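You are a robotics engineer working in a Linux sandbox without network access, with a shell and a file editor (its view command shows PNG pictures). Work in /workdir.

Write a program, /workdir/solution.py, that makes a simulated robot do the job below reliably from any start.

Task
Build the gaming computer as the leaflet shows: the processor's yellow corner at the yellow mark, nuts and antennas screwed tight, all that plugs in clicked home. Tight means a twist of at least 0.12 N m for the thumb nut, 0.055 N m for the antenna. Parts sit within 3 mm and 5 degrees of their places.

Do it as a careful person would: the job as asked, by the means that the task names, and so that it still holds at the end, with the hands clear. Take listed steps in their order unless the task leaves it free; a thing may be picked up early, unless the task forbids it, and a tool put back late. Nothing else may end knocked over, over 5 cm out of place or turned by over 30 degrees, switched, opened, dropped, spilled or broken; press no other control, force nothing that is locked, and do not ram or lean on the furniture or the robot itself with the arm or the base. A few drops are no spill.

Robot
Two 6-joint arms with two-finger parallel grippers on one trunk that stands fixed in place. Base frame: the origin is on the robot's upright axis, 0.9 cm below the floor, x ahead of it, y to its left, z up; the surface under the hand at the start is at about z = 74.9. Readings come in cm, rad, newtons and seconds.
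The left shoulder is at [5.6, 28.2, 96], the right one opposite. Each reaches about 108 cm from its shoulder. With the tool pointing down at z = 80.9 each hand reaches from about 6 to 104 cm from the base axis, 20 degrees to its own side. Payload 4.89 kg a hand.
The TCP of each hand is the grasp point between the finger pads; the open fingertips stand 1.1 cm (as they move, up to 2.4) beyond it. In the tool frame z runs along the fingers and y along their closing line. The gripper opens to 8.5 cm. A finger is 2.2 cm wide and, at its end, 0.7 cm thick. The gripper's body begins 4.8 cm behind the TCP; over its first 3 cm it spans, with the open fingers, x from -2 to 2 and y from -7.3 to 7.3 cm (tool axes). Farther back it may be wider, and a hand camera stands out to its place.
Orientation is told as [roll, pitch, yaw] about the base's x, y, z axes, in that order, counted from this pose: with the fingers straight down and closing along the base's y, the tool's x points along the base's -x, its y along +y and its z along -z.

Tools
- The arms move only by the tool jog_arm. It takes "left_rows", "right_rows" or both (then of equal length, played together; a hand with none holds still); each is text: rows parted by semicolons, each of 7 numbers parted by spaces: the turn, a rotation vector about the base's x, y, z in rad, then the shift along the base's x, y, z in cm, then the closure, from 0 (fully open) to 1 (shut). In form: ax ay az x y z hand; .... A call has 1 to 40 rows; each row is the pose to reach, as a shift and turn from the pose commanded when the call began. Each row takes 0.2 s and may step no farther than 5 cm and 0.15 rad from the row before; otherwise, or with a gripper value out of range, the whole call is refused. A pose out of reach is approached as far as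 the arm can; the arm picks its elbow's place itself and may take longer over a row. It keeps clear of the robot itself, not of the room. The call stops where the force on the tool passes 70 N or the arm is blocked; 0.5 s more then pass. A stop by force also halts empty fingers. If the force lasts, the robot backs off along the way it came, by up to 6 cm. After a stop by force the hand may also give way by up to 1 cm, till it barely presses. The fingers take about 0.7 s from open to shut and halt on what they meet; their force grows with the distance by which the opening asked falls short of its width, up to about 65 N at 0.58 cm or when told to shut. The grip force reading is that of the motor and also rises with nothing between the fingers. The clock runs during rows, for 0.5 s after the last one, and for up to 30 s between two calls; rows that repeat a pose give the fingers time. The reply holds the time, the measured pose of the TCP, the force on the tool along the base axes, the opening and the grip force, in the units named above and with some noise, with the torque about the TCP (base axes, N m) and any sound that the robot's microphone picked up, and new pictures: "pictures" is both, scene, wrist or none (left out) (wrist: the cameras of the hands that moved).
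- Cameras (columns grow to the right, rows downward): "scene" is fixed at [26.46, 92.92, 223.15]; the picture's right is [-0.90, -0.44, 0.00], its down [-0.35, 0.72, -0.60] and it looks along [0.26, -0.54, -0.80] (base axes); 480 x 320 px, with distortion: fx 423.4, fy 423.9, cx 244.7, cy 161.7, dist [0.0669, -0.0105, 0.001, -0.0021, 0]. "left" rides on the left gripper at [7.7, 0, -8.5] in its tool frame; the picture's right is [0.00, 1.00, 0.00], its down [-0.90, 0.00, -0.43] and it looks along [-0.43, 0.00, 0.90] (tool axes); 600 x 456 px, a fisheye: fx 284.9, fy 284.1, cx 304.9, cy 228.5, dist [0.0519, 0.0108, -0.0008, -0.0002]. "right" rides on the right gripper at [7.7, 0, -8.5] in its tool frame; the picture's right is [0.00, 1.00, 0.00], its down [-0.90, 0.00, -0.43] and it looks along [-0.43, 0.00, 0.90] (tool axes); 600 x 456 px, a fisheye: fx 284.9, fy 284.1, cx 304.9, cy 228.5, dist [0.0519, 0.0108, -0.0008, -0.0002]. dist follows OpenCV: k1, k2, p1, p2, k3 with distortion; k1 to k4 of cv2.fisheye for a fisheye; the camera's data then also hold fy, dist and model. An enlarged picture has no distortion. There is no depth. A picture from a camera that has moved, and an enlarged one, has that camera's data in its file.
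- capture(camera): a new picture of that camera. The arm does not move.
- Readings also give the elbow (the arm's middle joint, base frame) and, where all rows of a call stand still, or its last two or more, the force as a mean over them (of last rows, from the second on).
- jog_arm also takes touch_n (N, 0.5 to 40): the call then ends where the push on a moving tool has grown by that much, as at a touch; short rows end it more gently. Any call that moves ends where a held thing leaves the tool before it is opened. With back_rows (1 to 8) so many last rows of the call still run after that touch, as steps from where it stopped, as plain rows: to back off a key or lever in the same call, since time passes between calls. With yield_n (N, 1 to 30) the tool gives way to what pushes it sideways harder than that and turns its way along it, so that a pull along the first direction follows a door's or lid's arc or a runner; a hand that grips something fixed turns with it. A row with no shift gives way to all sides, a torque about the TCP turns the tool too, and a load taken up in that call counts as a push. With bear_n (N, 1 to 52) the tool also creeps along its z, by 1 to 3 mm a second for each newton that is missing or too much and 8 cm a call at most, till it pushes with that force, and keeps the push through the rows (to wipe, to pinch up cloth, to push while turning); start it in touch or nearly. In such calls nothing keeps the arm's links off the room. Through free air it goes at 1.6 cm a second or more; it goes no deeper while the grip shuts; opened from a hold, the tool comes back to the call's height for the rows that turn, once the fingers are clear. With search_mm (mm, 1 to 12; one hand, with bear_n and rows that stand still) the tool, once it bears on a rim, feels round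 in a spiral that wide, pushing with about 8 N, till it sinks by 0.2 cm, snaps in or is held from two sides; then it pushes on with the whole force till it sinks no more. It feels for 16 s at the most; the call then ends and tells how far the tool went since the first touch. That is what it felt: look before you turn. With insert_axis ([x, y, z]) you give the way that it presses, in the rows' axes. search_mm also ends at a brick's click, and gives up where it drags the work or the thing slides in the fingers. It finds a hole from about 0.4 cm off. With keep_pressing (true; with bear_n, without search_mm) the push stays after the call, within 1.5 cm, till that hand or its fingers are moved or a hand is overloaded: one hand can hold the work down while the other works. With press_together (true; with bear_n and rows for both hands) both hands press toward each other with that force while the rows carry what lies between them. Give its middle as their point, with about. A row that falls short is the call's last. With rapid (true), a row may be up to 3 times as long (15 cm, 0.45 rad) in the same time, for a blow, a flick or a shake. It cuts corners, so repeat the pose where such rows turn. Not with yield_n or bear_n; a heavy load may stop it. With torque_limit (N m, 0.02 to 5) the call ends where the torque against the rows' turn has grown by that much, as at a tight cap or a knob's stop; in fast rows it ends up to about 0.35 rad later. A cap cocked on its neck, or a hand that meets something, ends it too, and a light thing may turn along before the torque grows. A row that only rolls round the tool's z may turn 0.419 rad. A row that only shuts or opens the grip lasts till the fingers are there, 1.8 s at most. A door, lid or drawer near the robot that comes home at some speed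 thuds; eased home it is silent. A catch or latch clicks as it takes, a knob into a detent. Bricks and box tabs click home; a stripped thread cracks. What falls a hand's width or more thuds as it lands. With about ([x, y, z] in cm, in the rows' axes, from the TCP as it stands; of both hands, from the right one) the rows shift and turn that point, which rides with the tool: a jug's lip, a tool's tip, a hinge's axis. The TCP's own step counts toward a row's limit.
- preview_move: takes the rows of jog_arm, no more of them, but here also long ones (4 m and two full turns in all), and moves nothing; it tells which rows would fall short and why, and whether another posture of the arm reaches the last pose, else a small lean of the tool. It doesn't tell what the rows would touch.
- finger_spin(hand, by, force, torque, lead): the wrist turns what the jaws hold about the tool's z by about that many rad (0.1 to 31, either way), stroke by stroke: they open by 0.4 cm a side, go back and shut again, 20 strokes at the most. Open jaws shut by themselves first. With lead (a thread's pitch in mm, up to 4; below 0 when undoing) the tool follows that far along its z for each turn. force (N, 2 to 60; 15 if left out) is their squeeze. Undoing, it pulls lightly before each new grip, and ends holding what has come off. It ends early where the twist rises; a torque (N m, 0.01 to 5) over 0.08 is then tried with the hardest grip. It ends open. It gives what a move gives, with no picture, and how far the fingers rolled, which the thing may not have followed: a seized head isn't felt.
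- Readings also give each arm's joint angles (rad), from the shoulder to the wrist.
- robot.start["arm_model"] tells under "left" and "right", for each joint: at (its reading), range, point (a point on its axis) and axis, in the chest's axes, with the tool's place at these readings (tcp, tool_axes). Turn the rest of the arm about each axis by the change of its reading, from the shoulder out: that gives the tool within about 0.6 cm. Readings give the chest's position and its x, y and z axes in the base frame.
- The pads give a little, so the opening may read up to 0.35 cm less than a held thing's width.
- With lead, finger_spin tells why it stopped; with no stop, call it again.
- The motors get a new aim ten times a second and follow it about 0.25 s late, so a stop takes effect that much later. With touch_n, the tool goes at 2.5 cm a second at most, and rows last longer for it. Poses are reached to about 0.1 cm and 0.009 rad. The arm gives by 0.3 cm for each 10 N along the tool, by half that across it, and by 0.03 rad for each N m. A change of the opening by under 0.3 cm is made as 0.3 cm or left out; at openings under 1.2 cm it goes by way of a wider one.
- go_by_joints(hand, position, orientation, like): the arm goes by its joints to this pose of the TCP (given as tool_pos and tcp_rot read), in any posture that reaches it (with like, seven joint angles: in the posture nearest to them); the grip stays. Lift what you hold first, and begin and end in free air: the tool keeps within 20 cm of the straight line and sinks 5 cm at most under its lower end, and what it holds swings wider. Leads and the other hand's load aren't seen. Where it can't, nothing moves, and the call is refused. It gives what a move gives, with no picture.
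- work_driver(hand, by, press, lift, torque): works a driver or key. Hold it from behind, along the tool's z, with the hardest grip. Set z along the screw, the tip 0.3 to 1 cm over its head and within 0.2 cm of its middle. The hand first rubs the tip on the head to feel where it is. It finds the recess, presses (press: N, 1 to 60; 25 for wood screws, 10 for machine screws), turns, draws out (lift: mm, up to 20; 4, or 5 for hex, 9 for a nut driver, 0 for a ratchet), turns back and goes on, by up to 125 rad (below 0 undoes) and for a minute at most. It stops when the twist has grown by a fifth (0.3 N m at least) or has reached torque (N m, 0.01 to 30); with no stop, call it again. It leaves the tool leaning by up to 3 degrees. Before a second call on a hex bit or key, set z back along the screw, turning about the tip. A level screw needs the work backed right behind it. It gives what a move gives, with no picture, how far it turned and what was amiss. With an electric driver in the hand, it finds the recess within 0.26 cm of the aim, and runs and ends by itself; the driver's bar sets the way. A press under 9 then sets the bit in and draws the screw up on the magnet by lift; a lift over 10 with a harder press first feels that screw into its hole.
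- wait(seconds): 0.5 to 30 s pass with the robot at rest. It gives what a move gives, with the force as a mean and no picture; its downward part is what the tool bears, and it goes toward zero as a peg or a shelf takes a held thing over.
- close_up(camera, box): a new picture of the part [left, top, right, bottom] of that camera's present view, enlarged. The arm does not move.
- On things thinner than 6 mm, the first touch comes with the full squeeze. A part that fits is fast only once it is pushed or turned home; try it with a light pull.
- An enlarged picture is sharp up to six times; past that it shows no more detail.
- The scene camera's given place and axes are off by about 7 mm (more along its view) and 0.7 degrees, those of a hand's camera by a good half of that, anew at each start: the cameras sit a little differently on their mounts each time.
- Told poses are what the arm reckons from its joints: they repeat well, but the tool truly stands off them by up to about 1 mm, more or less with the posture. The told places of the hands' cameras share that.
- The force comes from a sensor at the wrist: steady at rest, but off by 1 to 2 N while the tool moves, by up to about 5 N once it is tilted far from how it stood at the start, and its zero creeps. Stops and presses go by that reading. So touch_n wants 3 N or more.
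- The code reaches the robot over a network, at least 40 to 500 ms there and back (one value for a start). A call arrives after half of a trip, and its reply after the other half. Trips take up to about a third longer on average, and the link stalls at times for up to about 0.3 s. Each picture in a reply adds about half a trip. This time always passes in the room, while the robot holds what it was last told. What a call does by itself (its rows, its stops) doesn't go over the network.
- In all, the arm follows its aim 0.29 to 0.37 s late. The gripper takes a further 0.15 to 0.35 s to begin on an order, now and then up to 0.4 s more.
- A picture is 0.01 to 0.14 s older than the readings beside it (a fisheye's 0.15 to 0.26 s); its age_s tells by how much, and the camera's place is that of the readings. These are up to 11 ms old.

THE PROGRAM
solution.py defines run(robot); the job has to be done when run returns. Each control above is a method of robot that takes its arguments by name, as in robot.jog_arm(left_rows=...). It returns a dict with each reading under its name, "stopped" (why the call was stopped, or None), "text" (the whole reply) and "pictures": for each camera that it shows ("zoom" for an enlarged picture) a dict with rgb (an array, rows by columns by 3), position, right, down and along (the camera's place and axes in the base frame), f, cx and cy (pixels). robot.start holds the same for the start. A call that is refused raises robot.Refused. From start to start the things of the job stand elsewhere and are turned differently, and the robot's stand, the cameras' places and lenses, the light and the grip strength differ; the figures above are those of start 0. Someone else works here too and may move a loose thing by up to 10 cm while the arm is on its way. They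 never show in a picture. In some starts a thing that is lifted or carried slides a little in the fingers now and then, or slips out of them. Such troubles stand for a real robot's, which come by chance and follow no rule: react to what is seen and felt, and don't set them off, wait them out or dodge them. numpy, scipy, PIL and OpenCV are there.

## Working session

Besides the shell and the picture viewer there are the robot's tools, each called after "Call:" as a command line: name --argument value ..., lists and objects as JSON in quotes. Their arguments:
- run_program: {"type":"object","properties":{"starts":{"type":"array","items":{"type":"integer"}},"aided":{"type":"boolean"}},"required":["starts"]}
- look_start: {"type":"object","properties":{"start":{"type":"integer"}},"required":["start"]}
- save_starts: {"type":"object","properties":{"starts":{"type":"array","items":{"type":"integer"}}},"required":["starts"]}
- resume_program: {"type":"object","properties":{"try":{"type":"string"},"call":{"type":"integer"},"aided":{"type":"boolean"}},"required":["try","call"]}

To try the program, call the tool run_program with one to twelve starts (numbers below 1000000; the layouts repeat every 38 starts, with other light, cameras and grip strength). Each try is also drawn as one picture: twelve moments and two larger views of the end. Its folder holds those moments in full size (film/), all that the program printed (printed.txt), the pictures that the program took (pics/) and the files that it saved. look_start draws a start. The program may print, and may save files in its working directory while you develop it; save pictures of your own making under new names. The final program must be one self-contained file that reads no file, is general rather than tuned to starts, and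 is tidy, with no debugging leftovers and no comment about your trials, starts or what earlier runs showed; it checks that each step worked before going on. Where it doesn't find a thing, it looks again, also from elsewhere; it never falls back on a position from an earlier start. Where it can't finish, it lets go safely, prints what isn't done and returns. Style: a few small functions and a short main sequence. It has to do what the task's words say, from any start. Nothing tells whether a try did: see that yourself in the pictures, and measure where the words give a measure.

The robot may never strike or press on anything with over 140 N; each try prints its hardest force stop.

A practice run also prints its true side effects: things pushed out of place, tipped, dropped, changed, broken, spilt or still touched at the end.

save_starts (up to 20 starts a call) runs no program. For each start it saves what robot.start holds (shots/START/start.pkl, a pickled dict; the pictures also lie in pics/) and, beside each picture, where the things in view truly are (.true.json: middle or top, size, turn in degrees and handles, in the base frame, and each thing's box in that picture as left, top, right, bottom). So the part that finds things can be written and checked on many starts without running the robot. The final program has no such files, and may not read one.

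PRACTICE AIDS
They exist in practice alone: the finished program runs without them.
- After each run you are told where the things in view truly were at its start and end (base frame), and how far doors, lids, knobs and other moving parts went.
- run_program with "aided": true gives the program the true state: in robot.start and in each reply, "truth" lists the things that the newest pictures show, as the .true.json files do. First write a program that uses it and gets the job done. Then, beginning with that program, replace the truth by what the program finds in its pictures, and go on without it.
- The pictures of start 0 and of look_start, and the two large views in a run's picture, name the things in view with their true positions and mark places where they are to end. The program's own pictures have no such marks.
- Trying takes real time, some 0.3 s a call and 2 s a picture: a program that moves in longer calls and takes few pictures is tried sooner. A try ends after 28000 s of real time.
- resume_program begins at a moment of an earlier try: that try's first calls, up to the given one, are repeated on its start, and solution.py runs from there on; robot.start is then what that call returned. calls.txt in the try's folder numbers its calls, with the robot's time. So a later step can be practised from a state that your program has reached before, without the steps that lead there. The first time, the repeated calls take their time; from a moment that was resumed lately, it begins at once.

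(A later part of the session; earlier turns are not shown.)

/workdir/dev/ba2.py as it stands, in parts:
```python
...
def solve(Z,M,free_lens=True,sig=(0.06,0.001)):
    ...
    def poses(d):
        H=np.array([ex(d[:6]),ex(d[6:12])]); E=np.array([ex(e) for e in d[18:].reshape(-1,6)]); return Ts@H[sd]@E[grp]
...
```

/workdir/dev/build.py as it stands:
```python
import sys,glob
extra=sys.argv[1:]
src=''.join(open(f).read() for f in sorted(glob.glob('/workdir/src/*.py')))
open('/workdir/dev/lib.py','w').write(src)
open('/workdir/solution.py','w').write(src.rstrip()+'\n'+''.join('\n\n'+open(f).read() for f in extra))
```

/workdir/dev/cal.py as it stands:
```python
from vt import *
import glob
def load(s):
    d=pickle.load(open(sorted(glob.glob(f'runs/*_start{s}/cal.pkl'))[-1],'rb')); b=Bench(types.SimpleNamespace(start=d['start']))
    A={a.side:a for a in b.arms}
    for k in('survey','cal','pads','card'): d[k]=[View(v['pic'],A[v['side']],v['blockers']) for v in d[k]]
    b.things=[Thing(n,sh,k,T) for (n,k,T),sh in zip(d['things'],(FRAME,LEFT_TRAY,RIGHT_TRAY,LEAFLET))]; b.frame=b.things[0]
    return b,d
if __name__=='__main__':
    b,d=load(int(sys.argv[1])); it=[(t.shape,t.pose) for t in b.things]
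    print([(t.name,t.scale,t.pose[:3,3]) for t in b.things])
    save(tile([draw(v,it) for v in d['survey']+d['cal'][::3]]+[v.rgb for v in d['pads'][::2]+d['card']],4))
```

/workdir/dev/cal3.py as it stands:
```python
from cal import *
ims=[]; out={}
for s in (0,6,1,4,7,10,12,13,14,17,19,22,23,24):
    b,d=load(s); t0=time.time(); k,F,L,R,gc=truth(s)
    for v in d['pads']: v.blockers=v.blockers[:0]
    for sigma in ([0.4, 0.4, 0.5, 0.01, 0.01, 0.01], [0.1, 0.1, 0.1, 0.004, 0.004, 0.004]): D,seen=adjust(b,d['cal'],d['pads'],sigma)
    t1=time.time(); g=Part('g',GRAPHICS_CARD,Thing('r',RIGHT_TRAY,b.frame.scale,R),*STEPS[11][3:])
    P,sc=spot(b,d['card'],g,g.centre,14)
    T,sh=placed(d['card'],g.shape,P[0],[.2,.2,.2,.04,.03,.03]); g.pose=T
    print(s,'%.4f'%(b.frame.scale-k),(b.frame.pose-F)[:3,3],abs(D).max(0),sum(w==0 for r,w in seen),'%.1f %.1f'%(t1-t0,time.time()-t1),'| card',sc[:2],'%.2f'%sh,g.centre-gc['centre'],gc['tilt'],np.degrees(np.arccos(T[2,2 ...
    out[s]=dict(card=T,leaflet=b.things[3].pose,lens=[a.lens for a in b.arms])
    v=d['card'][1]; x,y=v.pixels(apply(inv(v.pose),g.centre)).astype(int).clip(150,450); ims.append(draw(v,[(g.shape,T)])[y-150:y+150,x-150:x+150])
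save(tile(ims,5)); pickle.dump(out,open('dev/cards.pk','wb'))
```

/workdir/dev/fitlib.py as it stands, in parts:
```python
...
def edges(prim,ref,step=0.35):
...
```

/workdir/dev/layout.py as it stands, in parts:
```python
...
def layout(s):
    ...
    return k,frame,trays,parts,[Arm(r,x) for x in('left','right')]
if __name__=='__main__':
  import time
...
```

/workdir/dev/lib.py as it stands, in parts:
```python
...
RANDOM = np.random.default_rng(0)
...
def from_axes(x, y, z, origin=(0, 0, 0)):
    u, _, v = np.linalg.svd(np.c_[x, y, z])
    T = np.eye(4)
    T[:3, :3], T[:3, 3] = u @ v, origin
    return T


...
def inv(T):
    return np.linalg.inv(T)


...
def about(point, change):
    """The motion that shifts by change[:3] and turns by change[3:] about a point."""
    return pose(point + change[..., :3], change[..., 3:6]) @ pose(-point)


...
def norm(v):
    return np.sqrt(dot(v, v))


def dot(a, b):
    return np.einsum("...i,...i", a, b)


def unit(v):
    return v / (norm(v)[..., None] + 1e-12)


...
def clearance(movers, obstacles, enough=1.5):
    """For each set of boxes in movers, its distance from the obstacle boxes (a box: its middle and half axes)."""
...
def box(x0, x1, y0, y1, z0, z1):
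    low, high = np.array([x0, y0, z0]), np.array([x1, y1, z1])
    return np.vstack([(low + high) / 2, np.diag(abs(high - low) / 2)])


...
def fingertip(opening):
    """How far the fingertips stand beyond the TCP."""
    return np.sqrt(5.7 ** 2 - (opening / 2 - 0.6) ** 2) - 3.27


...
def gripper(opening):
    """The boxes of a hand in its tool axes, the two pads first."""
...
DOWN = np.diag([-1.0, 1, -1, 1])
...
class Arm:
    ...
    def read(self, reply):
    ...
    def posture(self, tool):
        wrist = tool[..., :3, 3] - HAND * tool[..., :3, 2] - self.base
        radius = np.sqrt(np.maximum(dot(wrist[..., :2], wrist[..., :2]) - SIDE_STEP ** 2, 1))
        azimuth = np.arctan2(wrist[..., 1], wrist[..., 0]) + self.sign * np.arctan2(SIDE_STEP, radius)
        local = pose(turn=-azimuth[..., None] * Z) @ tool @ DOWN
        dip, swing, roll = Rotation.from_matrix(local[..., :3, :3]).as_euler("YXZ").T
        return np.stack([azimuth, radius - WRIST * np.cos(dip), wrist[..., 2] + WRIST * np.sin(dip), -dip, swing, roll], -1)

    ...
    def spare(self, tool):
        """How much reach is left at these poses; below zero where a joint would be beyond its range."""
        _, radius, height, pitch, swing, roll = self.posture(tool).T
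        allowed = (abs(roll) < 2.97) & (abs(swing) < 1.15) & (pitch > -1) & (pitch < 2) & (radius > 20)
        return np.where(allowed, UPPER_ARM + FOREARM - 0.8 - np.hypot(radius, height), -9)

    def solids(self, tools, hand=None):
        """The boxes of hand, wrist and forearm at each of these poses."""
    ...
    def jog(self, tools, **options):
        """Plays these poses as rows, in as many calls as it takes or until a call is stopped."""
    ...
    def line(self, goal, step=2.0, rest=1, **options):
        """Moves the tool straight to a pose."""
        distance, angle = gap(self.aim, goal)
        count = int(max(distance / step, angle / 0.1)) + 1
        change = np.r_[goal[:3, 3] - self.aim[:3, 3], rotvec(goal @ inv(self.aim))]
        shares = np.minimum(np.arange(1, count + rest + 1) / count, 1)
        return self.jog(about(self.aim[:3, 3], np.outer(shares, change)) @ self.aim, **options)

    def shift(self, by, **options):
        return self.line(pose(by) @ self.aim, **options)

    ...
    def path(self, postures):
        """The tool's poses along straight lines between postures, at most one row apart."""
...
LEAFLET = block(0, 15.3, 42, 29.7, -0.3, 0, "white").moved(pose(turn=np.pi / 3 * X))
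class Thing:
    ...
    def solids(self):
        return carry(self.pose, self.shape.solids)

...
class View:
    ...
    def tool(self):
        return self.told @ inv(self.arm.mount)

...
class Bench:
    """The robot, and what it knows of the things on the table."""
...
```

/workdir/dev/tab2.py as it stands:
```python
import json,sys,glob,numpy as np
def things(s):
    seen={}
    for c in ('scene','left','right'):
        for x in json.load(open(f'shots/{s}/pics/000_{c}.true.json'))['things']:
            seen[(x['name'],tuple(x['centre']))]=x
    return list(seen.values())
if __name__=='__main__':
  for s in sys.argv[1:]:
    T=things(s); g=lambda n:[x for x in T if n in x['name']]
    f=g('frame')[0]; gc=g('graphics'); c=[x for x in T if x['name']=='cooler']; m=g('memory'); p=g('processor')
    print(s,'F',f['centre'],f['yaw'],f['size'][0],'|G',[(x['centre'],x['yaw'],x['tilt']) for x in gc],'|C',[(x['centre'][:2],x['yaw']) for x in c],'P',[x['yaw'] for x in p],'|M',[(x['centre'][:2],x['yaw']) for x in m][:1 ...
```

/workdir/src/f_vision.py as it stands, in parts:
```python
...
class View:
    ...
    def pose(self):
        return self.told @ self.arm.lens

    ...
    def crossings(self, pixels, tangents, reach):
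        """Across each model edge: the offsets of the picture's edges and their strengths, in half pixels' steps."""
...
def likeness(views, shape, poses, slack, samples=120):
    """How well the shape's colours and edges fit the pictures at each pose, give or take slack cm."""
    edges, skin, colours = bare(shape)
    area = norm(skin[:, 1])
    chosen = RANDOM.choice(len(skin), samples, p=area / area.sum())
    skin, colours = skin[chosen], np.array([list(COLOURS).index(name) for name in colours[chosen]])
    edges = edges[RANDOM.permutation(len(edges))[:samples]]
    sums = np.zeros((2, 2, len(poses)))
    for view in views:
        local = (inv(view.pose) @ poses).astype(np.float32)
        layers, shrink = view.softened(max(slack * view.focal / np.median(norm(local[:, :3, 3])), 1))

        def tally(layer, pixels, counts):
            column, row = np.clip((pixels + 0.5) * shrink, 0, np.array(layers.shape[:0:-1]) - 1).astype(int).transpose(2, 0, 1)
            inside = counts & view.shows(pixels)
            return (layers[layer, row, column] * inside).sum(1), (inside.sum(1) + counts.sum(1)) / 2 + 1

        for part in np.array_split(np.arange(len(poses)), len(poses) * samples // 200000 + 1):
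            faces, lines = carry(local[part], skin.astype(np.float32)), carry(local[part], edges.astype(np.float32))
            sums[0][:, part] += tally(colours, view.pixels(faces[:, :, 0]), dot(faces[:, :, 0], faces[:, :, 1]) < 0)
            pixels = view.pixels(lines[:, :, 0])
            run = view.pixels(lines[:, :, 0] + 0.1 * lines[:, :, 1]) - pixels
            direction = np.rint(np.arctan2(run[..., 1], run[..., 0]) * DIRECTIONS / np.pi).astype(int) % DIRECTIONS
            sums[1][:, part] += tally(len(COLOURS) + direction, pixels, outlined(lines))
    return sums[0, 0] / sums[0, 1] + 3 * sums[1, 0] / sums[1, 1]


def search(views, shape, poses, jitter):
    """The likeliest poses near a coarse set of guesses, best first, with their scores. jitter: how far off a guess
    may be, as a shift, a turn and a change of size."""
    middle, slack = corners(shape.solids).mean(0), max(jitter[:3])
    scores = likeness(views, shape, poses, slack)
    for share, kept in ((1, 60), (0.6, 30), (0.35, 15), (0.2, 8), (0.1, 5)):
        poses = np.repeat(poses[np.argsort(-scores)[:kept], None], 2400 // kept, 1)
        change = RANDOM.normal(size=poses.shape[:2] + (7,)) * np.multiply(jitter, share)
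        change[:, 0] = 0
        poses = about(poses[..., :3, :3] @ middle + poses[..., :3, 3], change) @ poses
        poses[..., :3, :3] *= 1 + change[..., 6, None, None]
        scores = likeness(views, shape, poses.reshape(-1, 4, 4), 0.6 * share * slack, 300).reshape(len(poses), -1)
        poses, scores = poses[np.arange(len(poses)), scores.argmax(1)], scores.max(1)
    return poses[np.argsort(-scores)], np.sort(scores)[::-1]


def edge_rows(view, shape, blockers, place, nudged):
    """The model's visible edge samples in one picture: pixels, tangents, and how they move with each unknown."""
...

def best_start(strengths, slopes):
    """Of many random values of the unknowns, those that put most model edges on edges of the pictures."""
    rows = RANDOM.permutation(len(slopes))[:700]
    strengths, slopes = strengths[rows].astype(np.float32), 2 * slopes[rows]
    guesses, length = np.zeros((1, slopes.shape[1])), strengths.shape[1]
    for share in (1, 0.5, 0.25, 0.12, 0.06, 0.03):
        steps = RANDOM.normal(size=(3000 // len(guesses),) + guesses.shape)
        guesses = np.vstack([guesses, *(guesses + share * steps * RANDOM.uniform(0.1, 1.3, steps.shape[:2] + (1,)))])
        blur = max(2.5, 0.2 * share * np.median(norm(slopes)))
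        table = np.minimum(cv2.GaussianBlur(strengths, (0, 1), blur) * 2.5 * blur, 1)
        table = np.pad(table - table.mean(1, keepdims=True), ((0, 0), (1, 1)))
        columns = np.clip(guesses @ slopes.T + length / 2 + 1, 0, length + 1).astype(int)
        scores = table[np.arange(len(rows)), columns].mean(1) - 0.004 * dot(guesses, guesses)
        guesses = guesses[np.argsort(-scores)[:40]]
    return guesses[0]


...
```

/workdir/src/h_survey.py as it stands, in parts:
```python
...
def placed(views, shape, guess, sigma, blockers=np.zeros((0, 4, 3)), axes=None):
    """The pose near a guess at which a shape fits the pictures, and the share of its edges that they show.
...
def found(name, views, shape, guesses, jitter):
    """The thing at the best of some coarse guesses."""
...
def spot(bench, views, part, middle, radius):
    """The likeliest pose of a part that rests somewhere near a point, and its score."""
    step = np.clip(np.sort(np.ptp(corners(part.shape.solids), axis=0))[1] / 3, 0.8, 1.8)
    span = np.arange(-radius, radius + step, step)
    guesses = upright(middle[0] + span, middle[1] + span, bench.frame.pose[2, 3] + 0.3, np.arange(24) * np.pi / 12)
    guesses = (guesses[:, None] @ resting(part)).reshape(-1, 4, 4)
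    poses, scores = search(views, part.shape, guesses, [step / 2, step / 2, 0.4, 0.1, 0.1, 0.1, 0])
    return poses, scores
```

View /workdir/dev/m.png

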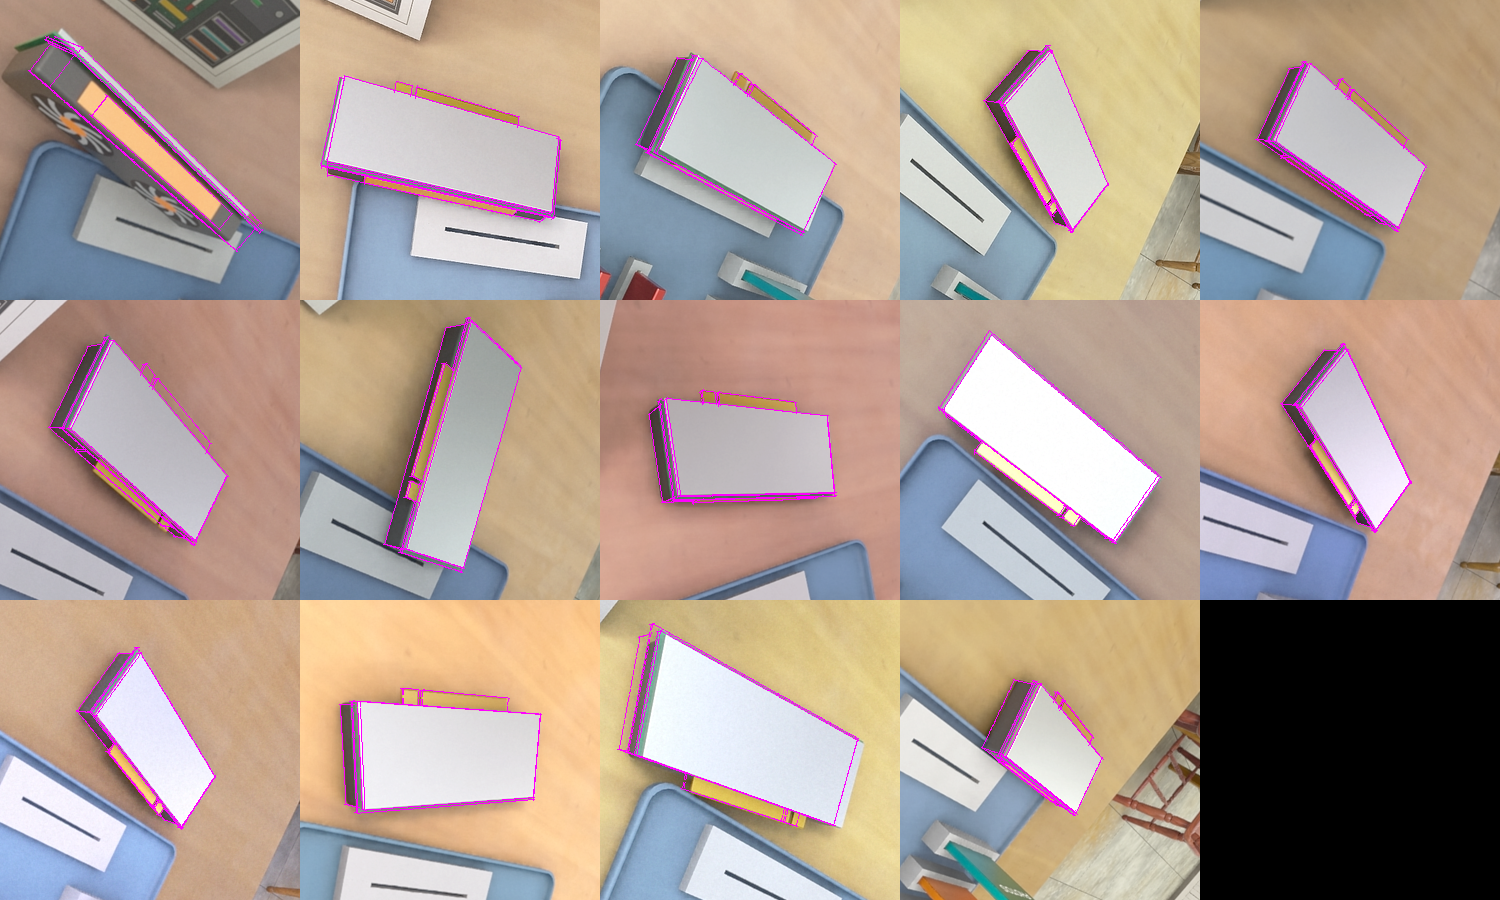

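```bash
cd /workdir && python - <<'E'
p='src/f_vision.py'; s=open(p).read()
a=s.index('def best_start')
s=s[:a]+'''def leverage(slopes):
    """Weights for edge samples, by which the few that alone tell of an unknown count for more."""
    weights = dot(slopes @ inv(slopes.T @ slopes / len(slopes) + np.eye(slopes.shape[1])), slopes) + 1
    return weights / weights.sum()


def settle(offsets, strengths, slopes, doubt, x, starts):
    """From each start, the nearest step of the unknowns that puts the model's edges on the pictures' edges.
    Returns the steps, best first, and the share of the edges that each of them finds."""
    rows, weights, steps = np.arange(len(slopes)), leverage(slopes), starts
    products = (slopes[:, :, None] * slopes[:, None]).reshape(len(slopes), -1)
    for width, kept in ((3, 150), (1.7, 80), (1.2, 40), (0.9, 20)) if len(starts) > 1 else ((1.3, 1), (0.9, 1), (0.9, 1)):
        blur = 2 * width * float(np.median(doubt))
        near, pull = (np.pad(cv2.GaussianBlur(table, (0, 1), blur, borderType=cv2.BORDER_CONSTANT), ((0, 0), (1, 1)))
                      for table in (strengths, strengths * offsets))
        pull, near = pull / (near + 1e-9), np.minimum(2.5 * blur * near, 1)
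        for last in (False, False, False, True):
            columns = np.clip(2 * steps @ slopes.T + near.shape[1] / 2, 0, near.shape[1] - 1).astype(int)
            shares = near[rows, columns] @ weights
            best = np.argsort(0.002 * dot(x + steps, x + steps) - shares)[:kept]
            steps, shares, columns = steps[best], shares[best], columns[best]
            if not last:
                trust = 0.15 * near[rows, columns] / (near[rows, columns] + 0.15) / doubt ** 2
                normal = (trust @ products).reshape(-1, len(x), len(x)) + np.eye(len(x))
                steps = np.linalg.solve(normal, ((trust * pull[rows, columns]) @ slopes - x)[..., None])[..., 0]
    return steps, shares


def fit(sightings, places, sigma):
    """Fits unknowns, each near zero within its sigma, so that model edges lie on the pictures' edges.

    sightings: (view, shape, boxes that may hide it). places(x): each shape's pose in its camera's axes.
    Returns the unknowns and the share of the model's edges that were found."""
    x, nudges = np.zeros(len(sigma)), 0.01 * np.eye(len(sigma))
    for spreads in ((1.2, 0.6, 0.3), (0.5,), ()):
        variants = np.array([places((x + nudge) * sigma) for nudge in nudges])
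        rows = [(sighting[0], *edge_rows(*sighting, T, variants[:, n]))
                for n, (sighting, T) in enumerate(zip(sightings, places(x * sigma)))]
        rows = [row for row in rows if len(row[1])]
        if sum(len(row[1]) for row in rows) < 12:
            return x * sigma, 0.0
        slopes, doubt = 100 * np.vstack([row[3] for row in rows]), np.hstack([row[4] for row in rows])
        reach = int(np.clip(3 * max(spreads, default=0) * np.percentile(norm(slopes), 80), 10, 120))
        offsets, strengths = map(np.vstack, zip(*(row[0].crossings(*row[1:3], reach) for row in rows)))
        steps = np.zeros((1, len(x)))
        for width in spreads:
            jumps = RANDOM.normal(size=(1500, len(x))) * RANDOM.random((1500, 1)) * (RANDOM.random((1500, len(x))) < 0.7)
            starts = np.vstack([steps, steps[RANDOM.integers(len(steps), size=1500)] + 2 * width * jumps])
            some = slice(None, None, len(slopes) // 700 + 1)
            steps = settle(offsets[some], strengths[some], slopes[some], doubt[some], x, starts)[0]
        steps, shares = settle(offsets, strengths, slopes, doubt, x, steps[:1])
        x = x + steps[0]
    return x * sigma, float(shares[0])


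'''
s=s.replace('''    area = norm(skin[:, 1])
''','''    area = norm(skin[:, 1])
    area /= np.sqrt((colours[:, None] == colours) @ area)
''')
open(p,'w').write(s)
p='src/h_survey.py'; s=open(p).read()
s=s.replace('''    return poses, scores
''','''    return sharpen(views, part, poses[0])


def sharpen(views, part, guess):
    """The best fit of a part near a rough guess or near that guess turned end for end, and its score."""
    fits = []
    for flip in about(part.middle, np.c_[np.zeros((4, 3)), np.pi * np.array([0 * X, X, Y, Z])]):
        rough = search(views, part.shape, (guess @ flip)[None], [0.4, 0.4, 0.3, 0.07, 0.07, 0.05, 0], 600)[0][0]
        place, share = placed(views, part.shape, rough, [0.3, 0.3, 0.3, 0.05, 0.05, 0.05], axes=rough @ pose(part.middle))
        fits.append((likeness(views, part.shape, place[None], 0.05, 900)[0] / 3 + share, share, place))
    print(np.array([f[:2] for f in fits]).T.ravel(), end=' ')
    score, _, place = max(fits, key=lambda each: each[0])
    return place, score
''')
open(p,'w').write(s)
p='src/f_vision.py'; s=open(p).read()
s=s.replace("def search(views, shape, poses, jitter):","def search(views, shape, poses, jitter, tries=2400):")
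s=s.replace("poses = np.repeat(poses[np.argsort(-scores)[:kept], None], 2400 // kept, 1)","poses = np.repeat(poses[np.resize(np.argsort(-scores), kept), None], tries // kept, 1)")
open(p,'w').write(s)
p='dev/cal3.py'; s=open(p).read()
s=s.replace("P,sc=spot","T,sh=spot").replace("T,sh=placed(d['card'],g.shape,P[0],[.2,.2,.2,.04,.03,.03]); ","").replace("sc[:2],","")
open(p,'w').write(s)
E
python dev/build.py && python dev/cal3.py
```

```text
[0.98 0.52 0.85 0.55 0.54 0.42 0.57 0.39] 0 0.0003 [ 0.01 -0.   -0.01] [0.07 0.06 0.06] 0 4.2 8.7 | card 0.98 [ 0.01 -0.02 -0.11] 7 7.0 -104.0 -104.0
[1.3  0.65 1.2  0.62 0.63 0.37 0.62 0.37] 6 -0.0047 [-0.09  0.01  0.07] [0.22 0.07 0.2 ] 0 4.2 8.8 | card 1.30 [ 0.02 -0.08  0.18] 75 76.0 -77.0 -77.0
[1.29 0.59 1.06 0.56 0.68 0.34 0.55 0.34] 1 -0.0014 [ 0.11  0.   -0.05] [0.07 0.05 0.1 ] 0 3.2 9.0 | card 1.29 [-0.02 -0.04  0.12] 84 83.0 -82.0 -83.0
[1.28 0.55 1.01 0.6  0.65 0.39 0.44 0.39] 4 -0.0028 [0.   0.02 0.06] [0.06 0.04 0.09] 0 3.2 9.1 | card 1.28 [-0.13  0.05  0.13] 90 90.0 80.0 80.0
[1.18 0.57 1.11 0.49 0.57 0.33 0.52 0.29] 7 -0.0001 [-0.   -0.   -0.07] [0.02 0.05 0.06] 0 3.1 8.8 | card 1.18 [-0.06  0.09  0.08] 90 88.0 -83.0 -83.0
[1.18 0.5  0.93 0.53 0.57 0.34 0.44 0.33] 10 -0.0036 [ 0.01 -0.06  0.  ] [0.06 0.08 0.05] 0 3.1 8.6 | card 1.18 [-0.09 -0.07  0.03] 90 90.0 98.0 98.0
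[1.32 0.6  1.1  0.69 0.66 0.42 0.59 0.42] 12 -0.0020 [ 0.   -0.08 -0.03] [0.04 0.1  0.09] 0 3.2 8.9 | card 1.32 [-0.12 -0.18  0.01] 91 91.0 16.0 16.0
[1.32 0.59 1.09 0.61 0.62 0.33 0.51 0.34] 13 -0.0044 [-0.03  0.08  0.01] [0.03 0.08 0.05] 0 3.4 8.8 | card 1.32 [-0.08  0.05 -0.1 ] 90 89.0 -98.0 -98.0
[1.21 0.56 1.02 0.53 0.58 0.35 0.53 0.36] 14 -0.0014 [ 0.07 -0.02 -0.02] [0.05 0.02 0.08] 0 3.3 9.2 | card 1.21 [ 0.09  0.01 -0.14] 90 90.0 106.0 107.0
[1.21 0.45 0.95 0.53 0.61 0.32 0.43 0.37] 17 -0.0034 [-0.02  0.   -0.03] [0.12 0.13 0.16] 0 3.2 9.1 | card 1.21 [-0.02 -0.12 -0.02] 90 90.0 84.0 84.0
[1.14 0.44 0.88 0.45 0.55 0.29 0.39 0.34] 19 -0.0003 [-0.03  0.06 -0.01] [0.05 0.06 0.04] 0 3.5 9.7 | card 1.14 [-0.01 -0.    0.04] 90 90.0 87.0 87.0
[1.29 0.53 1.14 0.66 0.58 0.3  0.47 0.38] 22 -0.0013 [0.02 0.05 0.05] [0.04 0.05 0.06] 0 3.3 9.1 | card 1.29 [-0.06 -0.02  0.08] 90 90.0 -49.0 -49.0
[1.26 0.46 1.04 0.58 0.6  0.32 0.51 0.35] 23 -0.0005 [-0.   -0.04  0.03] [0.05 0.03 0.05] 0 3.1 9.2 | card 1.26 [ 0.19 -0.17 -0.25] 90 89.0 113.0 113.0
[1.32 0.6  1.18 0.65 0.58 0.4  0.56 0.41] 24 -0.0002 [ 0.04 -0.03  0.03] [0.05 0.07 0.06] 0 3.4 8.7 | card 1.32 [-0.06 -0.11 -0.03] 76 75.0 -102.0 -102.0
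```

```bash
cd /workdir && cat > dev/card2.py <<'E'
from layout import *
C=pickle.load(open('dev/cards.pk','rb'))
def scene(s):
    k,frame,trays,parts,arms=layout(s); g=parts[11]; extra=[]
    if s in C: g.pose=C[s]['card']; extra=[Thing('l',LEAFLET,1.01,C[s]['leaflet'])]
    for p in parts[:11]: p.pose=frame.pose@p.seat; p.done=True
    obs=np.concatenate([box(40,200,-99,99,0,frame.pose[2,3])[None]]+[t.solids for t in [frame,*trays.values(),*parts,*extra] if t is not g])
    return k,g,obs,arms
def cands(k,yaws,rolls):
    out=[]
    for off,tilt,sg,bite,yw,rl in itertools.product((-7,-6.2,-5.4,-3,0,3,5.4,6.2,7),np.radians(np.arange(-70,71,10)),(1,-1),(1.0,1.9),yaws,rolls):
        w=(5.97 if abs(off)>5 else 6.8)*k; al=np.sin(tilt)*X-np.cos(tilt)*Y
        mid=np.array([off*k,.39*k-bite+1.1*(np.cos(tilt)+abs(np.sin(tilt))),6.8*k-w/2]); op=min(8.5,w+.7+abs(yw)*.08+abs(rl)*.05)
        T=about(mid,np.radians([0,0,0,rl,yw,0]))@from_axes(np.cross(sg*Z,al),sg*Z,al,mid+(1.1-fingertip(w))*al)
        out.append((T,op,w,(off,round(np.degrees(tilt)),sg,bite,yw,rl)))
    return out
if __name__=='__main__':
 for s in (1,3,4,6,7,8,10,11,12,13,14,15,16,17,19,20,21,22,23,24):
    k,g,obs,arms=scene(s); A=arms[1]; res=[]
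    def test(P,c):
        T=P@np.array([x[0] for x in c]); sp=A.spare(pose(2*Z)@T); sp=np.minimum(sp,A.spare(T)); ok=np.nonzero(sp>-6)[0]
        if not len(ok): return '--'
        H=np.array([np.concatenate([gripper(c[i][1]),gripper(c[i][2])[:2]]) for i in ok]); cl=clearance(A.solids(T[ok],H),obs,.5); ok=ok[cl>.1]
        if not len(ok): return '--'
        i=ok[sp[ok].argmax()]; return '%.0f'%sp[i]+(str(c[i][3][:2]).replace(' ','') if sp[i]>0 and P is g.pose else '')
    c0=cands(k,[0],[0]); res=[test(g.pose,c0),'y15',test(g.pose,cands(k,[-15,15],[0])),'r10',test(g.pose,cands(k,[0],[-10,10])),'yr',test(g.pose,cands(k,[-15,15],[-8,8])),'|']
    ax=unit(g.pose[:3,0]*[1,1,0]); ax*=np.sign(ax[1])
    for e in(-1,1):
        res+=[test(about(g.centre+7*e*ax,np.radians([0,0,0,0,0,a*e]))@g.pose,c0) for a in(15,30,45,60)]+['|']
    print(s,*res,flush=True)
E
python dev/card2.py
```

```text
1 -- y15 -2 r10 -4 yr -1 | -5 -2 0 -0 | -- -2 1 5 |
3 1(-3,0) y15 5(7,60) r10 5(-3,10) yr 7(7,40) | 3 8 11 12 | 1 4 8 11 |
4 -- y15 -2 r10 -4 yr -0 | -2 1 4 5 | -- -- -- -5 |
6 -- y15 -- r10 -- yr -- | -- -- -- -- | -- -- -- -- |
7 -- y15 -2 r10 -3 yr -0 | -2 2 5 7 | -- -- -4 -1 |
8 6(3,40) y15 12(3,60) r10 10(-3,20) yr 13(5.4,50) | 10 15 18 20 | 4 6 10 13 |
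10 -- y15 -5 r10 -6 yr -3 | -- -2 1 3 | -- -- -- -- |
11 0(3,20) y15 5(7,60) r10 5(-3,0) yr 7(3,40) | 3 8 11 13 | 1 4 7 10 |
12 2(-7,20) y15 4(-3,40) r10 3(0,50) yr 6(-5.4,40) | 4 3 0 -3 | 0 2 -0 -- |
13 -2 y15 3(-7,-50) r10 2(6.2,-10) yr 5(-5.4,-50) | 2 7 10 10 | -4 -2 -0 -1 |
14 -- y15 -- r10 -- yr -6 | -- -4 -1 -1 | -- -- -- -4 |
15 -6 y15 -1 r10 -2 yr 1(7,50) | -3 2 5 7 | -- -3 1 4 |
16 5(5.4,-40) y15 10(5.4,-60) r10 2(-5.4,-60) yr 9(5.4,-60) | 10 14 16 16 | 1 3 7 9 |
17 -- y15 -4 r10 -6 yr -2 | -4 -1 1 3 | -- -- -- -5 |
19 -6 y15 -1 r10 -3 yr 1(-5.4,50) | -1 2 4 6 | -- -- -- -4 |
20 11(7,-60) y15 15(7,-60) r10 11(0,-50) yr 14(0,-50) | 15 16 18 16 | 3 0 3 7 |
21 1(-3,-20) y15 4(-3,-50) r10 5(3,0) yr 6(-3,-40) | 1 5 9 12 | 3 6 10 11 |
22 -4 y15 -1 r10 -2 yr 1(-7,40) | -- -- -- -6 | -1 2 5 6 |
23 -- y15 -3 r10 -3 yr -2 | -- -6 -1 0 | -5 -0 3 5 |
24 5(-7,-60) y15 13(-7,-70) r10 8(-7,-50) yr 13(-7,-60) | 9 16 20 22 | 5 9 12 15 |
```

```bash
cd /workdir && cat > dev/x_drag.py <<'E'
np.set_printoptions(precision=2,suppress=True)
def card(r):
    t=r['truth']; t=t['things'] if isinstance(t,dict) else t
    return [x for x in t if x['name']=='graphics card'][0]
def run(robot):
    b=Bench(robot); a=b.arms[1]; c=card(robot.start); P=np.array(c['centre']); top=c['foot_top_z'][1]
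    yaw=np.radians(c['yaw']%180-90); print(P,c['yaw'])
    a.opening=5
    T=pose([P[0]-1.2,P[1]+1.5,top+1.5],yaw*Z)@pose(turn=-.6*Y)@DOWN@pose([1.1,0,-fingertip(5)])
    up=a.posture(T); up[2]+=18; up[1]-=2
    a.jog(a.path([a.posture(a.aim),up,a.posture(pose(2*Z)@T)])); print(a.spare(T))
    r=a.shift(-4*Z,step=.3,touch_n=4); print(r['stopped'],a.tool[2,3]-T[2,3],a.force)
    def show():
        c=card(a.jog([a.aim],pictures='wrist')); print('  card',np.array(c['centre'])-P,c['yaw'],'tool',a.tool[:3,3]-T[:3,3])
    try:
        r=a.line(pose([.3,-4,0])@a.aim,step=.5,bear_n=8,insert_axis=[0,0,-1]); print('bear',r['stopped'],a.force,[k for k in r if 'left' not in k and 'right' not in k])
    except robot.Refused as e: print(e)
    show()
    r=a.shift(.6*Z); r=a.shift(-2*Z,step=.2,touch_n=4); a.shift(-.25*Z); print(a.force)
    r=a.line(about(a.aim[:3,3],np.array([1,-5,0,0,0,-.35]))@a.aim,step=.5); print('pos',r['stopped'],a.force); show()
    a.shift(3*Z-X)
E
python dev/build.py dev/x_drag.py
```

```text
(no output)
```

Call:
run_program --starts '[13,51,15,19]' --aided true

```text
start 13: the program ran to its end; ended at 21 s after 10 calls; force stops 0; side effects: none; picture: runs/013_start13/film.png
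truly, at the start (base frame, cm): computer frame middle [83.2, -11.9, 76.9], turned -82.0 degrees; processor middle [73.3, 30.7, 76.0], turned -97.0 degrees; cooler middle [76.1, 18.8, 76.7], turned -97.0 degrees; thumb nut middle [79.2, 32.0, 77.2], turned -97.0 degrees; cooler fan middle [88.8, 20.6, 75.7], turned -97.0 degrees; antenna middle [92.0, 30.4, 79.3], turned -97.0 degrees; thumb nut middle [78.7, 27.5, 77.2], turned -97.0 degrees; cooler fan middle [88.0, 13.9, 75.7], turned -97.0 degrees; antenna middle [91.5, 25.9, 79.3], turned -97.0 degrees; small heat sink middle [85.4, 29.0, 75.7], turned -97.0 degrees; memory stick middle [74.6, -34.9, 77.0], turned -89.0 degrees; memory stick middle [74.6, -38.9, 77.0], turned -89.0 degrees; power module middle [68.8, -50.6, 76.7], turned -89.0 degrees; sound card middle [72.6, -50.5, 77.5], turned -89.0 degrees; graphics card middle [100.5, -45.3, 75.8], turned -98.0 degrees; purple drive middle [76.5, -50.0, 79.9], turned -89.0 degrees
truly, at the end (base frame, cm): computer frame middle [83.2, -11.9, 76.9], turned -82.0 degrees; processor middle [73.3, 30.7, 76.0], turned -97.0 degrees; cooler middle [76.1, 18.8, 76.7], turned -97.0 degrees; thumb nut middle [79.2, 32.0, 77.2], turned -97.0 degrees; cooler fan middle [88.8, 20.6, 75.7], turned -97.0 degrees; antenna middle [92.0, 30.4, 79.3], turned -97.0 degrees; thumb nut middle [78.7, 27.5, 77.2], turned -97.0 degrees; cooler fan middle [88.0, 13.9, 75.7], turned -97.0 degrees; antenna middle [91.5, 25.9, 79.3], turned -97.0 degrees; small heat sink middle [85.4, 29.0, 75.7], turned -97.0 degrees; memory stick middle [74.6, -34.9, 77.0], turned -89.0 degrees; memory stick middle [74.6, -38.9, 77.0], turned -89.0 degrees; power module middle [68.8, -50.6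, 76.7], turned -89.0 degrees; sound card middle [72.6, -50.5, 77.5], turned -89.0 degrees; graphics card middle [103.5, -51.2, 75.8], turned -94.0 degrees; purple drive middle [76.5, -50.0, 79.9], turned -89.0 degrees
[100.5 -45.3  75.8] -98.0
12.590531652869458
stopped in row 11 (right hand): the force on the tool changed by as much as was asked; the commanded pose now lies on the row's line, as far along as the tool got -0.40540893494707575 [ 0.1 -1.5  3.7]
bear None [-1.2  4.   9. ] ['stopped', 'text', 'clock', 'chest position', 'chest axes', 'truth', 'pictures']
  card [ 0.8 -1.6  0. ] -97.0 tool [ 0.29 -3.78 -0.5 ]
[-1.4  0.3  6.4]
pos None [-0.4  0.1  5.6]
  card [ 3.  -5.9  0. ] -94.0 tool [ 1.28 -8.91 -0.62]

start 51: the program ran to its end; ended at 21 s after 10 calls; force stops 0; side effects: none; picture: runs/013_start51/film.png
truly, at the start (base frame, cm): computer frame middle [83.2, -11.9, 76.9], turned -82.0 degrees; processor middle [73.3, 30.7, 76.0], turned -97.0 degrees; cooler middle [76.1, 18.8, 76.7], turned -97.0 degrees; thumb nut middle [79.2, 32.0, 77.2], turned -97.0 degrees; cooler fan middle [88.8, 20.6, 75.7], turned -97.0 degrees; antenna middle [92.0, 30.4, 79.3], turned -97.0 degrees; thumb nut middle [78.7, 27.5, 77.2], turned -97.0 degrees; cooler fan middle [88.0, 13.9, 75.7], turned -97.0 degrees; antenna middle [91.5, 25.9, 79.3], turned -97.0 degrees; small heat sink middle [85.4, 29.0, 75.7], turned -97.0 degrees; memory stick middle [74.6, -34.9, 77.0], turned -89.0 degrees; memory stick middle [74.6, -38.9, 77.0], turned -89.0 degrees; power module middle [68.8, -50.6, 76.7], turned -89.0 degrees; sound card middle [72.6, -50.5, 77.5], turned -89.0 degrees; graphics card middle [100.5, -45.3, 75.8], turned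 -98.0 degrees; purple drive middle [76.5, -50.0, 79.9], turned -89.0 degrees
truly, at the end (base frame, cm): computer frame middle [83.2, -11.9, 76.9], turned -82.0 degrees; processor middle [73.3, 30.7, 76.0], turned -97.0 degrees; cooler middle [76.1, 18.8, 76.7], turned -97.0 degrees; thumb nut middle [79.2, 32.0, 77.2], turned -97.0 degrees; cooler fan middle [88.8, 20.6, 75.7], turned -97.0 degrees; antenna middle [92.0, 30.4, 79.3], turned -97.0 degrees; thumb nut middle [78.7, 27.5, 77.2], turned -97.0 degrees; cooler fan middle [88.0, 13.9, 75.7], turned -97.0 degrees; antenna middle [91.5, 25.9, 79.3], turned -97.0 degrees; small heat sink middle [85.4, 29.0, 75.7], turned -97.0 degrees; memory stick middle [74.6, -34.9, 77.0], turned -89.0 degrees; memory stick middle [74.6, -38.9, 77.0], turned -89.0 degrees; power module middle [68.8, -50.6, 76.7], turned -89.0 degrees; sound card middle [72.6, -50.6, 77.5], turned -89.0 degrees; graphics card middle [102.7, -54.3, 75.8], turned -102.0 degrees; purple drive middle [76.5, -50.0, 79.9], turned -89.0 degrees
[100.5 -45.3  75.8] -98.0
12.590531652869458
stopped in row 11 (right hand): the force on the tool changed by as much as was asked; the commanded pose now lies on the row's line, as far along as the tool got -0.24540893494707916 [ 0.1 -1.5  0.3]
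bear None [0.4 2.2 8.3] ['stopped', 'text', 'clock', 'chest position', 'chest axes', 'truth', 'pictures']
  card [ 0.4 -3.5  0. ] -98.0 tool [ 0.3  -3.84 -0.34]
[0.1 0.1 3.7]
pos None [ 0.5 -0.4  3.9]
  card [ 2.2 -9.   0. ] -102.0 tool [ 1.27 -8.94 -0.43]

start 15: the program ran to its end; ended at 19 s after 10 calls; force stops 0; side effects: pc2 orange drive is still touched; picture: runs/013_start15/film.png
truly, at the start (base frame, cm): computer frame middle [82.6, 4.1, 75.4], turned -84.0 degrees; processor middle [69.0, 40.8, 74.6], turned -80.0 degrees; cooler middle [74.9, 30.8, 75.3], turned -80.0 degrees; thumb nut middle [74.1, 43.6, 75.7], turned -80.0 degrees; cooler fan middle [86.0, 35.9, 74.3], turned -80.0 degrees; antenna middle [86.2, 45.8, 77.7], turned -80.0 degrees; thumb nut middle [74.8, 39.4, 75.7], turned -80.0 degrees; cooler fan middle [87.1, 29.6, 74.3], turned -80.0 degrees; antenna middle [86.9, 41.6, 77.7], turned -80.0 degrees; small heat sink middle [80.5, 42.6, 74.3], turned -80.0 degrees; memory stick middle [80.2, -18.6, 75.5], turned -84.0 degrees; memory stick middle [80.6, -22.3, 75.5], turned -84.0 degrees; power module middle [76.1, -33.9, 75.3], turned -84.0 degrees; sound card middle [79.6, -33.6, 76.0], turned -84.0 degrees; graphics card middle [102.2, -24.6, 74.3], turned 96.0 degrees; purple drive middle [83.4, -32.7, 78.3], turned -84.0 degrees
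truly, at the end (base frame, cm): computer frame middle [82.6, 4.1, 75.4], turned -84.0 degrees; processor middle [69.0, 40.8, 74.6], turned -80.0 degrees; cooler middle [74.9, 30.8, 75.3], turned -80.0 degrees; thumb nut middle [74.1, 43.6, 75.7], turned -80.0 degrees; cooler fan middle [86.0, 35.9, 74.3], turned -80.0 degrees; antenna middle [86.2, 45.8, 77.7], turned -80.0 degrees; thumb nut middle [74.8, 39.4, 75.7], turned -80.0 degrees; cooler fan middle [87.1, 29.6, 74.3], turned -80.0 degrees; antenna middle [86.9, 41.6, 77.7], turned -80.0 degrees; small heat sink middle [80.5, 42.6, 74.3], turned -80.0 degrees; memory stick middle [80.6, -19.1, 75.5], turned -85.0 degrees; memory stick middle [80.9, -22.9, 75.5], turned -86.0 degrees; power module middle [76.1, -34.4, 75.3], turned -85.0 degrees; sound card middle [79.7, -34.1, 76.0], turned -85.0 degrees; graphics card middle [103.9, -33.4, 74.3], turned 88.0 degrees; purple drive middle [83.4, -33.3, 78.3], turned -85.0 degrees
[102.2 -24.6  74.3] 96.0
9.002761457543599
stopped in row 12 (right hand): the force on the tool changed by as much as was asked; the commanded pose now lies on the row's line, as far along as the tool got -0.6154089349470695 [-0.8  2.8  1. ]
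bear None [-1.7  7.5  7.8] ['stopped', 'text', 'clock', 'chest position', 'chest axes', 'truth', 'pictures']
  card [ 0.4 -3.5  0. ] 95.0 tool [ 0.32 -3.74 -0.72]
[-1.1  6.   3.7]
pos None [-2.4  9.6  4.7]
  card [ 1.7 -8.8  0. ] 88.0 tool [ 1.24 -8.68 -0.7 ]

start 19: the program ran to its end; ended at 19 s after 10 calls; force stops 0; side effects: pc2 orange drive is still touched; picture: runs/013_start19/film.png
truly, at the start (base frame, cm): computer frame middle [82.1, 9.8, 76.4], turned 24.0 degrees; processor middle [68.9, 46.1, 75.6], turned -87.0 degrees; cooler middle [73.5, 35.7, 76.2], turned -87.0 degrees; thumb nut middle [74.2, 48.3, 76.7], turned -87.0 degrees; cooler fan middle [85.0, 39.4, 75.3], turned -87.0 degrees; antenna middle [86.3, 49.1, 78.7], turned -87.0 degrees; thumb nut middle [74.4, 44.1, 76.7], turned -87.0 degrees; cooler fan middle [85.4, 33.1, 75.3], turned -87.0 degrees; antenna middle [86.5, 44.9, 78.7], turned -87.0 degrees; small heat sink middle [80.4, 46.6, 75.3], turned -87.0 degrees; memory stick middle [81.8, -11.7, 76.5], turned -82.0 degrees; memory stick middle [82.4, -15.4, 76.5], turned -82.0 degrees; power module middle [78.4, -27.0, 76.2], turned -82.0 degrees; sound card middle [81.9, -26.5, 77.0], turned -82.0 degrees; graphics card middle [104.7, -20.0, 75.3], turned 87.0 degrees; purple drive middle [85.5, -25.5, 79.3], turned -82.0 degrees
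truly, at the end (base frame, cm): computer frame middle [82.1, 9.8, 76.4], turned 24.0 degrees; processor middle [68.9, 46.1, 75.6], turned -87.0 degrees; cooler middle [73.5, 35.7, 76.2], turned -87.0 degrees; thumb nut middle [74.2, 48.3, 76.7], turned -87.0 degrees; cooler fan middle [85.0, 39.4, 75.3], turned -87.0 degrees; antenna middle [86.3, 49.1, 78.7], turned -87.0 degrees; thumb nut middle [74.4, 44.1, 76.7], turned -87.0 degrees; cooler fan middle [85.4, 33.1, 75.3], turned -87.0 degrees; antenna middle [86.5, 44.9, 78.7], turned -87.0 degrees; small heat sink middle [80.4, 46.6, 75.3], turned -87.0 degrees; memory stick middle [83.4, -12.6, 76.5], turned -85.0 degrees; memory stick middle [83.8, -16.4, 76.5], turned -85.0 degrees; power module middle [79.2, -27.8, 76.2], turned -85.0 degrees; sound card middle [82.7, -27.4, 77.0], turned -85.0 degrees; graphics card middle [107.1, -29.0, 75.3], turned 89.0 degrees; purple drive middle [86.5, -26.7, 79.3], turned -85.0 degrees
[104.7 -20.   75.3] 87.0
4.909374299893287
stopped in row 12 (right hand): the force on the tool changed by as much as was asked; the commanded pose now lies on the row's line, as far along as the tool got -0.6254089349470746 [1.5 1.6 1.5]
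bear None [1.  7.3 8.7] ['stopped', 'text', 'clock', 'chest position', 'chest axes', 'truth', 'pictures']
  card [ 0.3 -3.7  0. ] 87.0 tool [ 0.26 -3.8  -0.69]
[1.5 6.  4.4]
pos None [0.3 4.  2.7]
  card [ 2.4 -9.   0. ] 89.0 tool [ 1.24 -8.96 -0.74]
```

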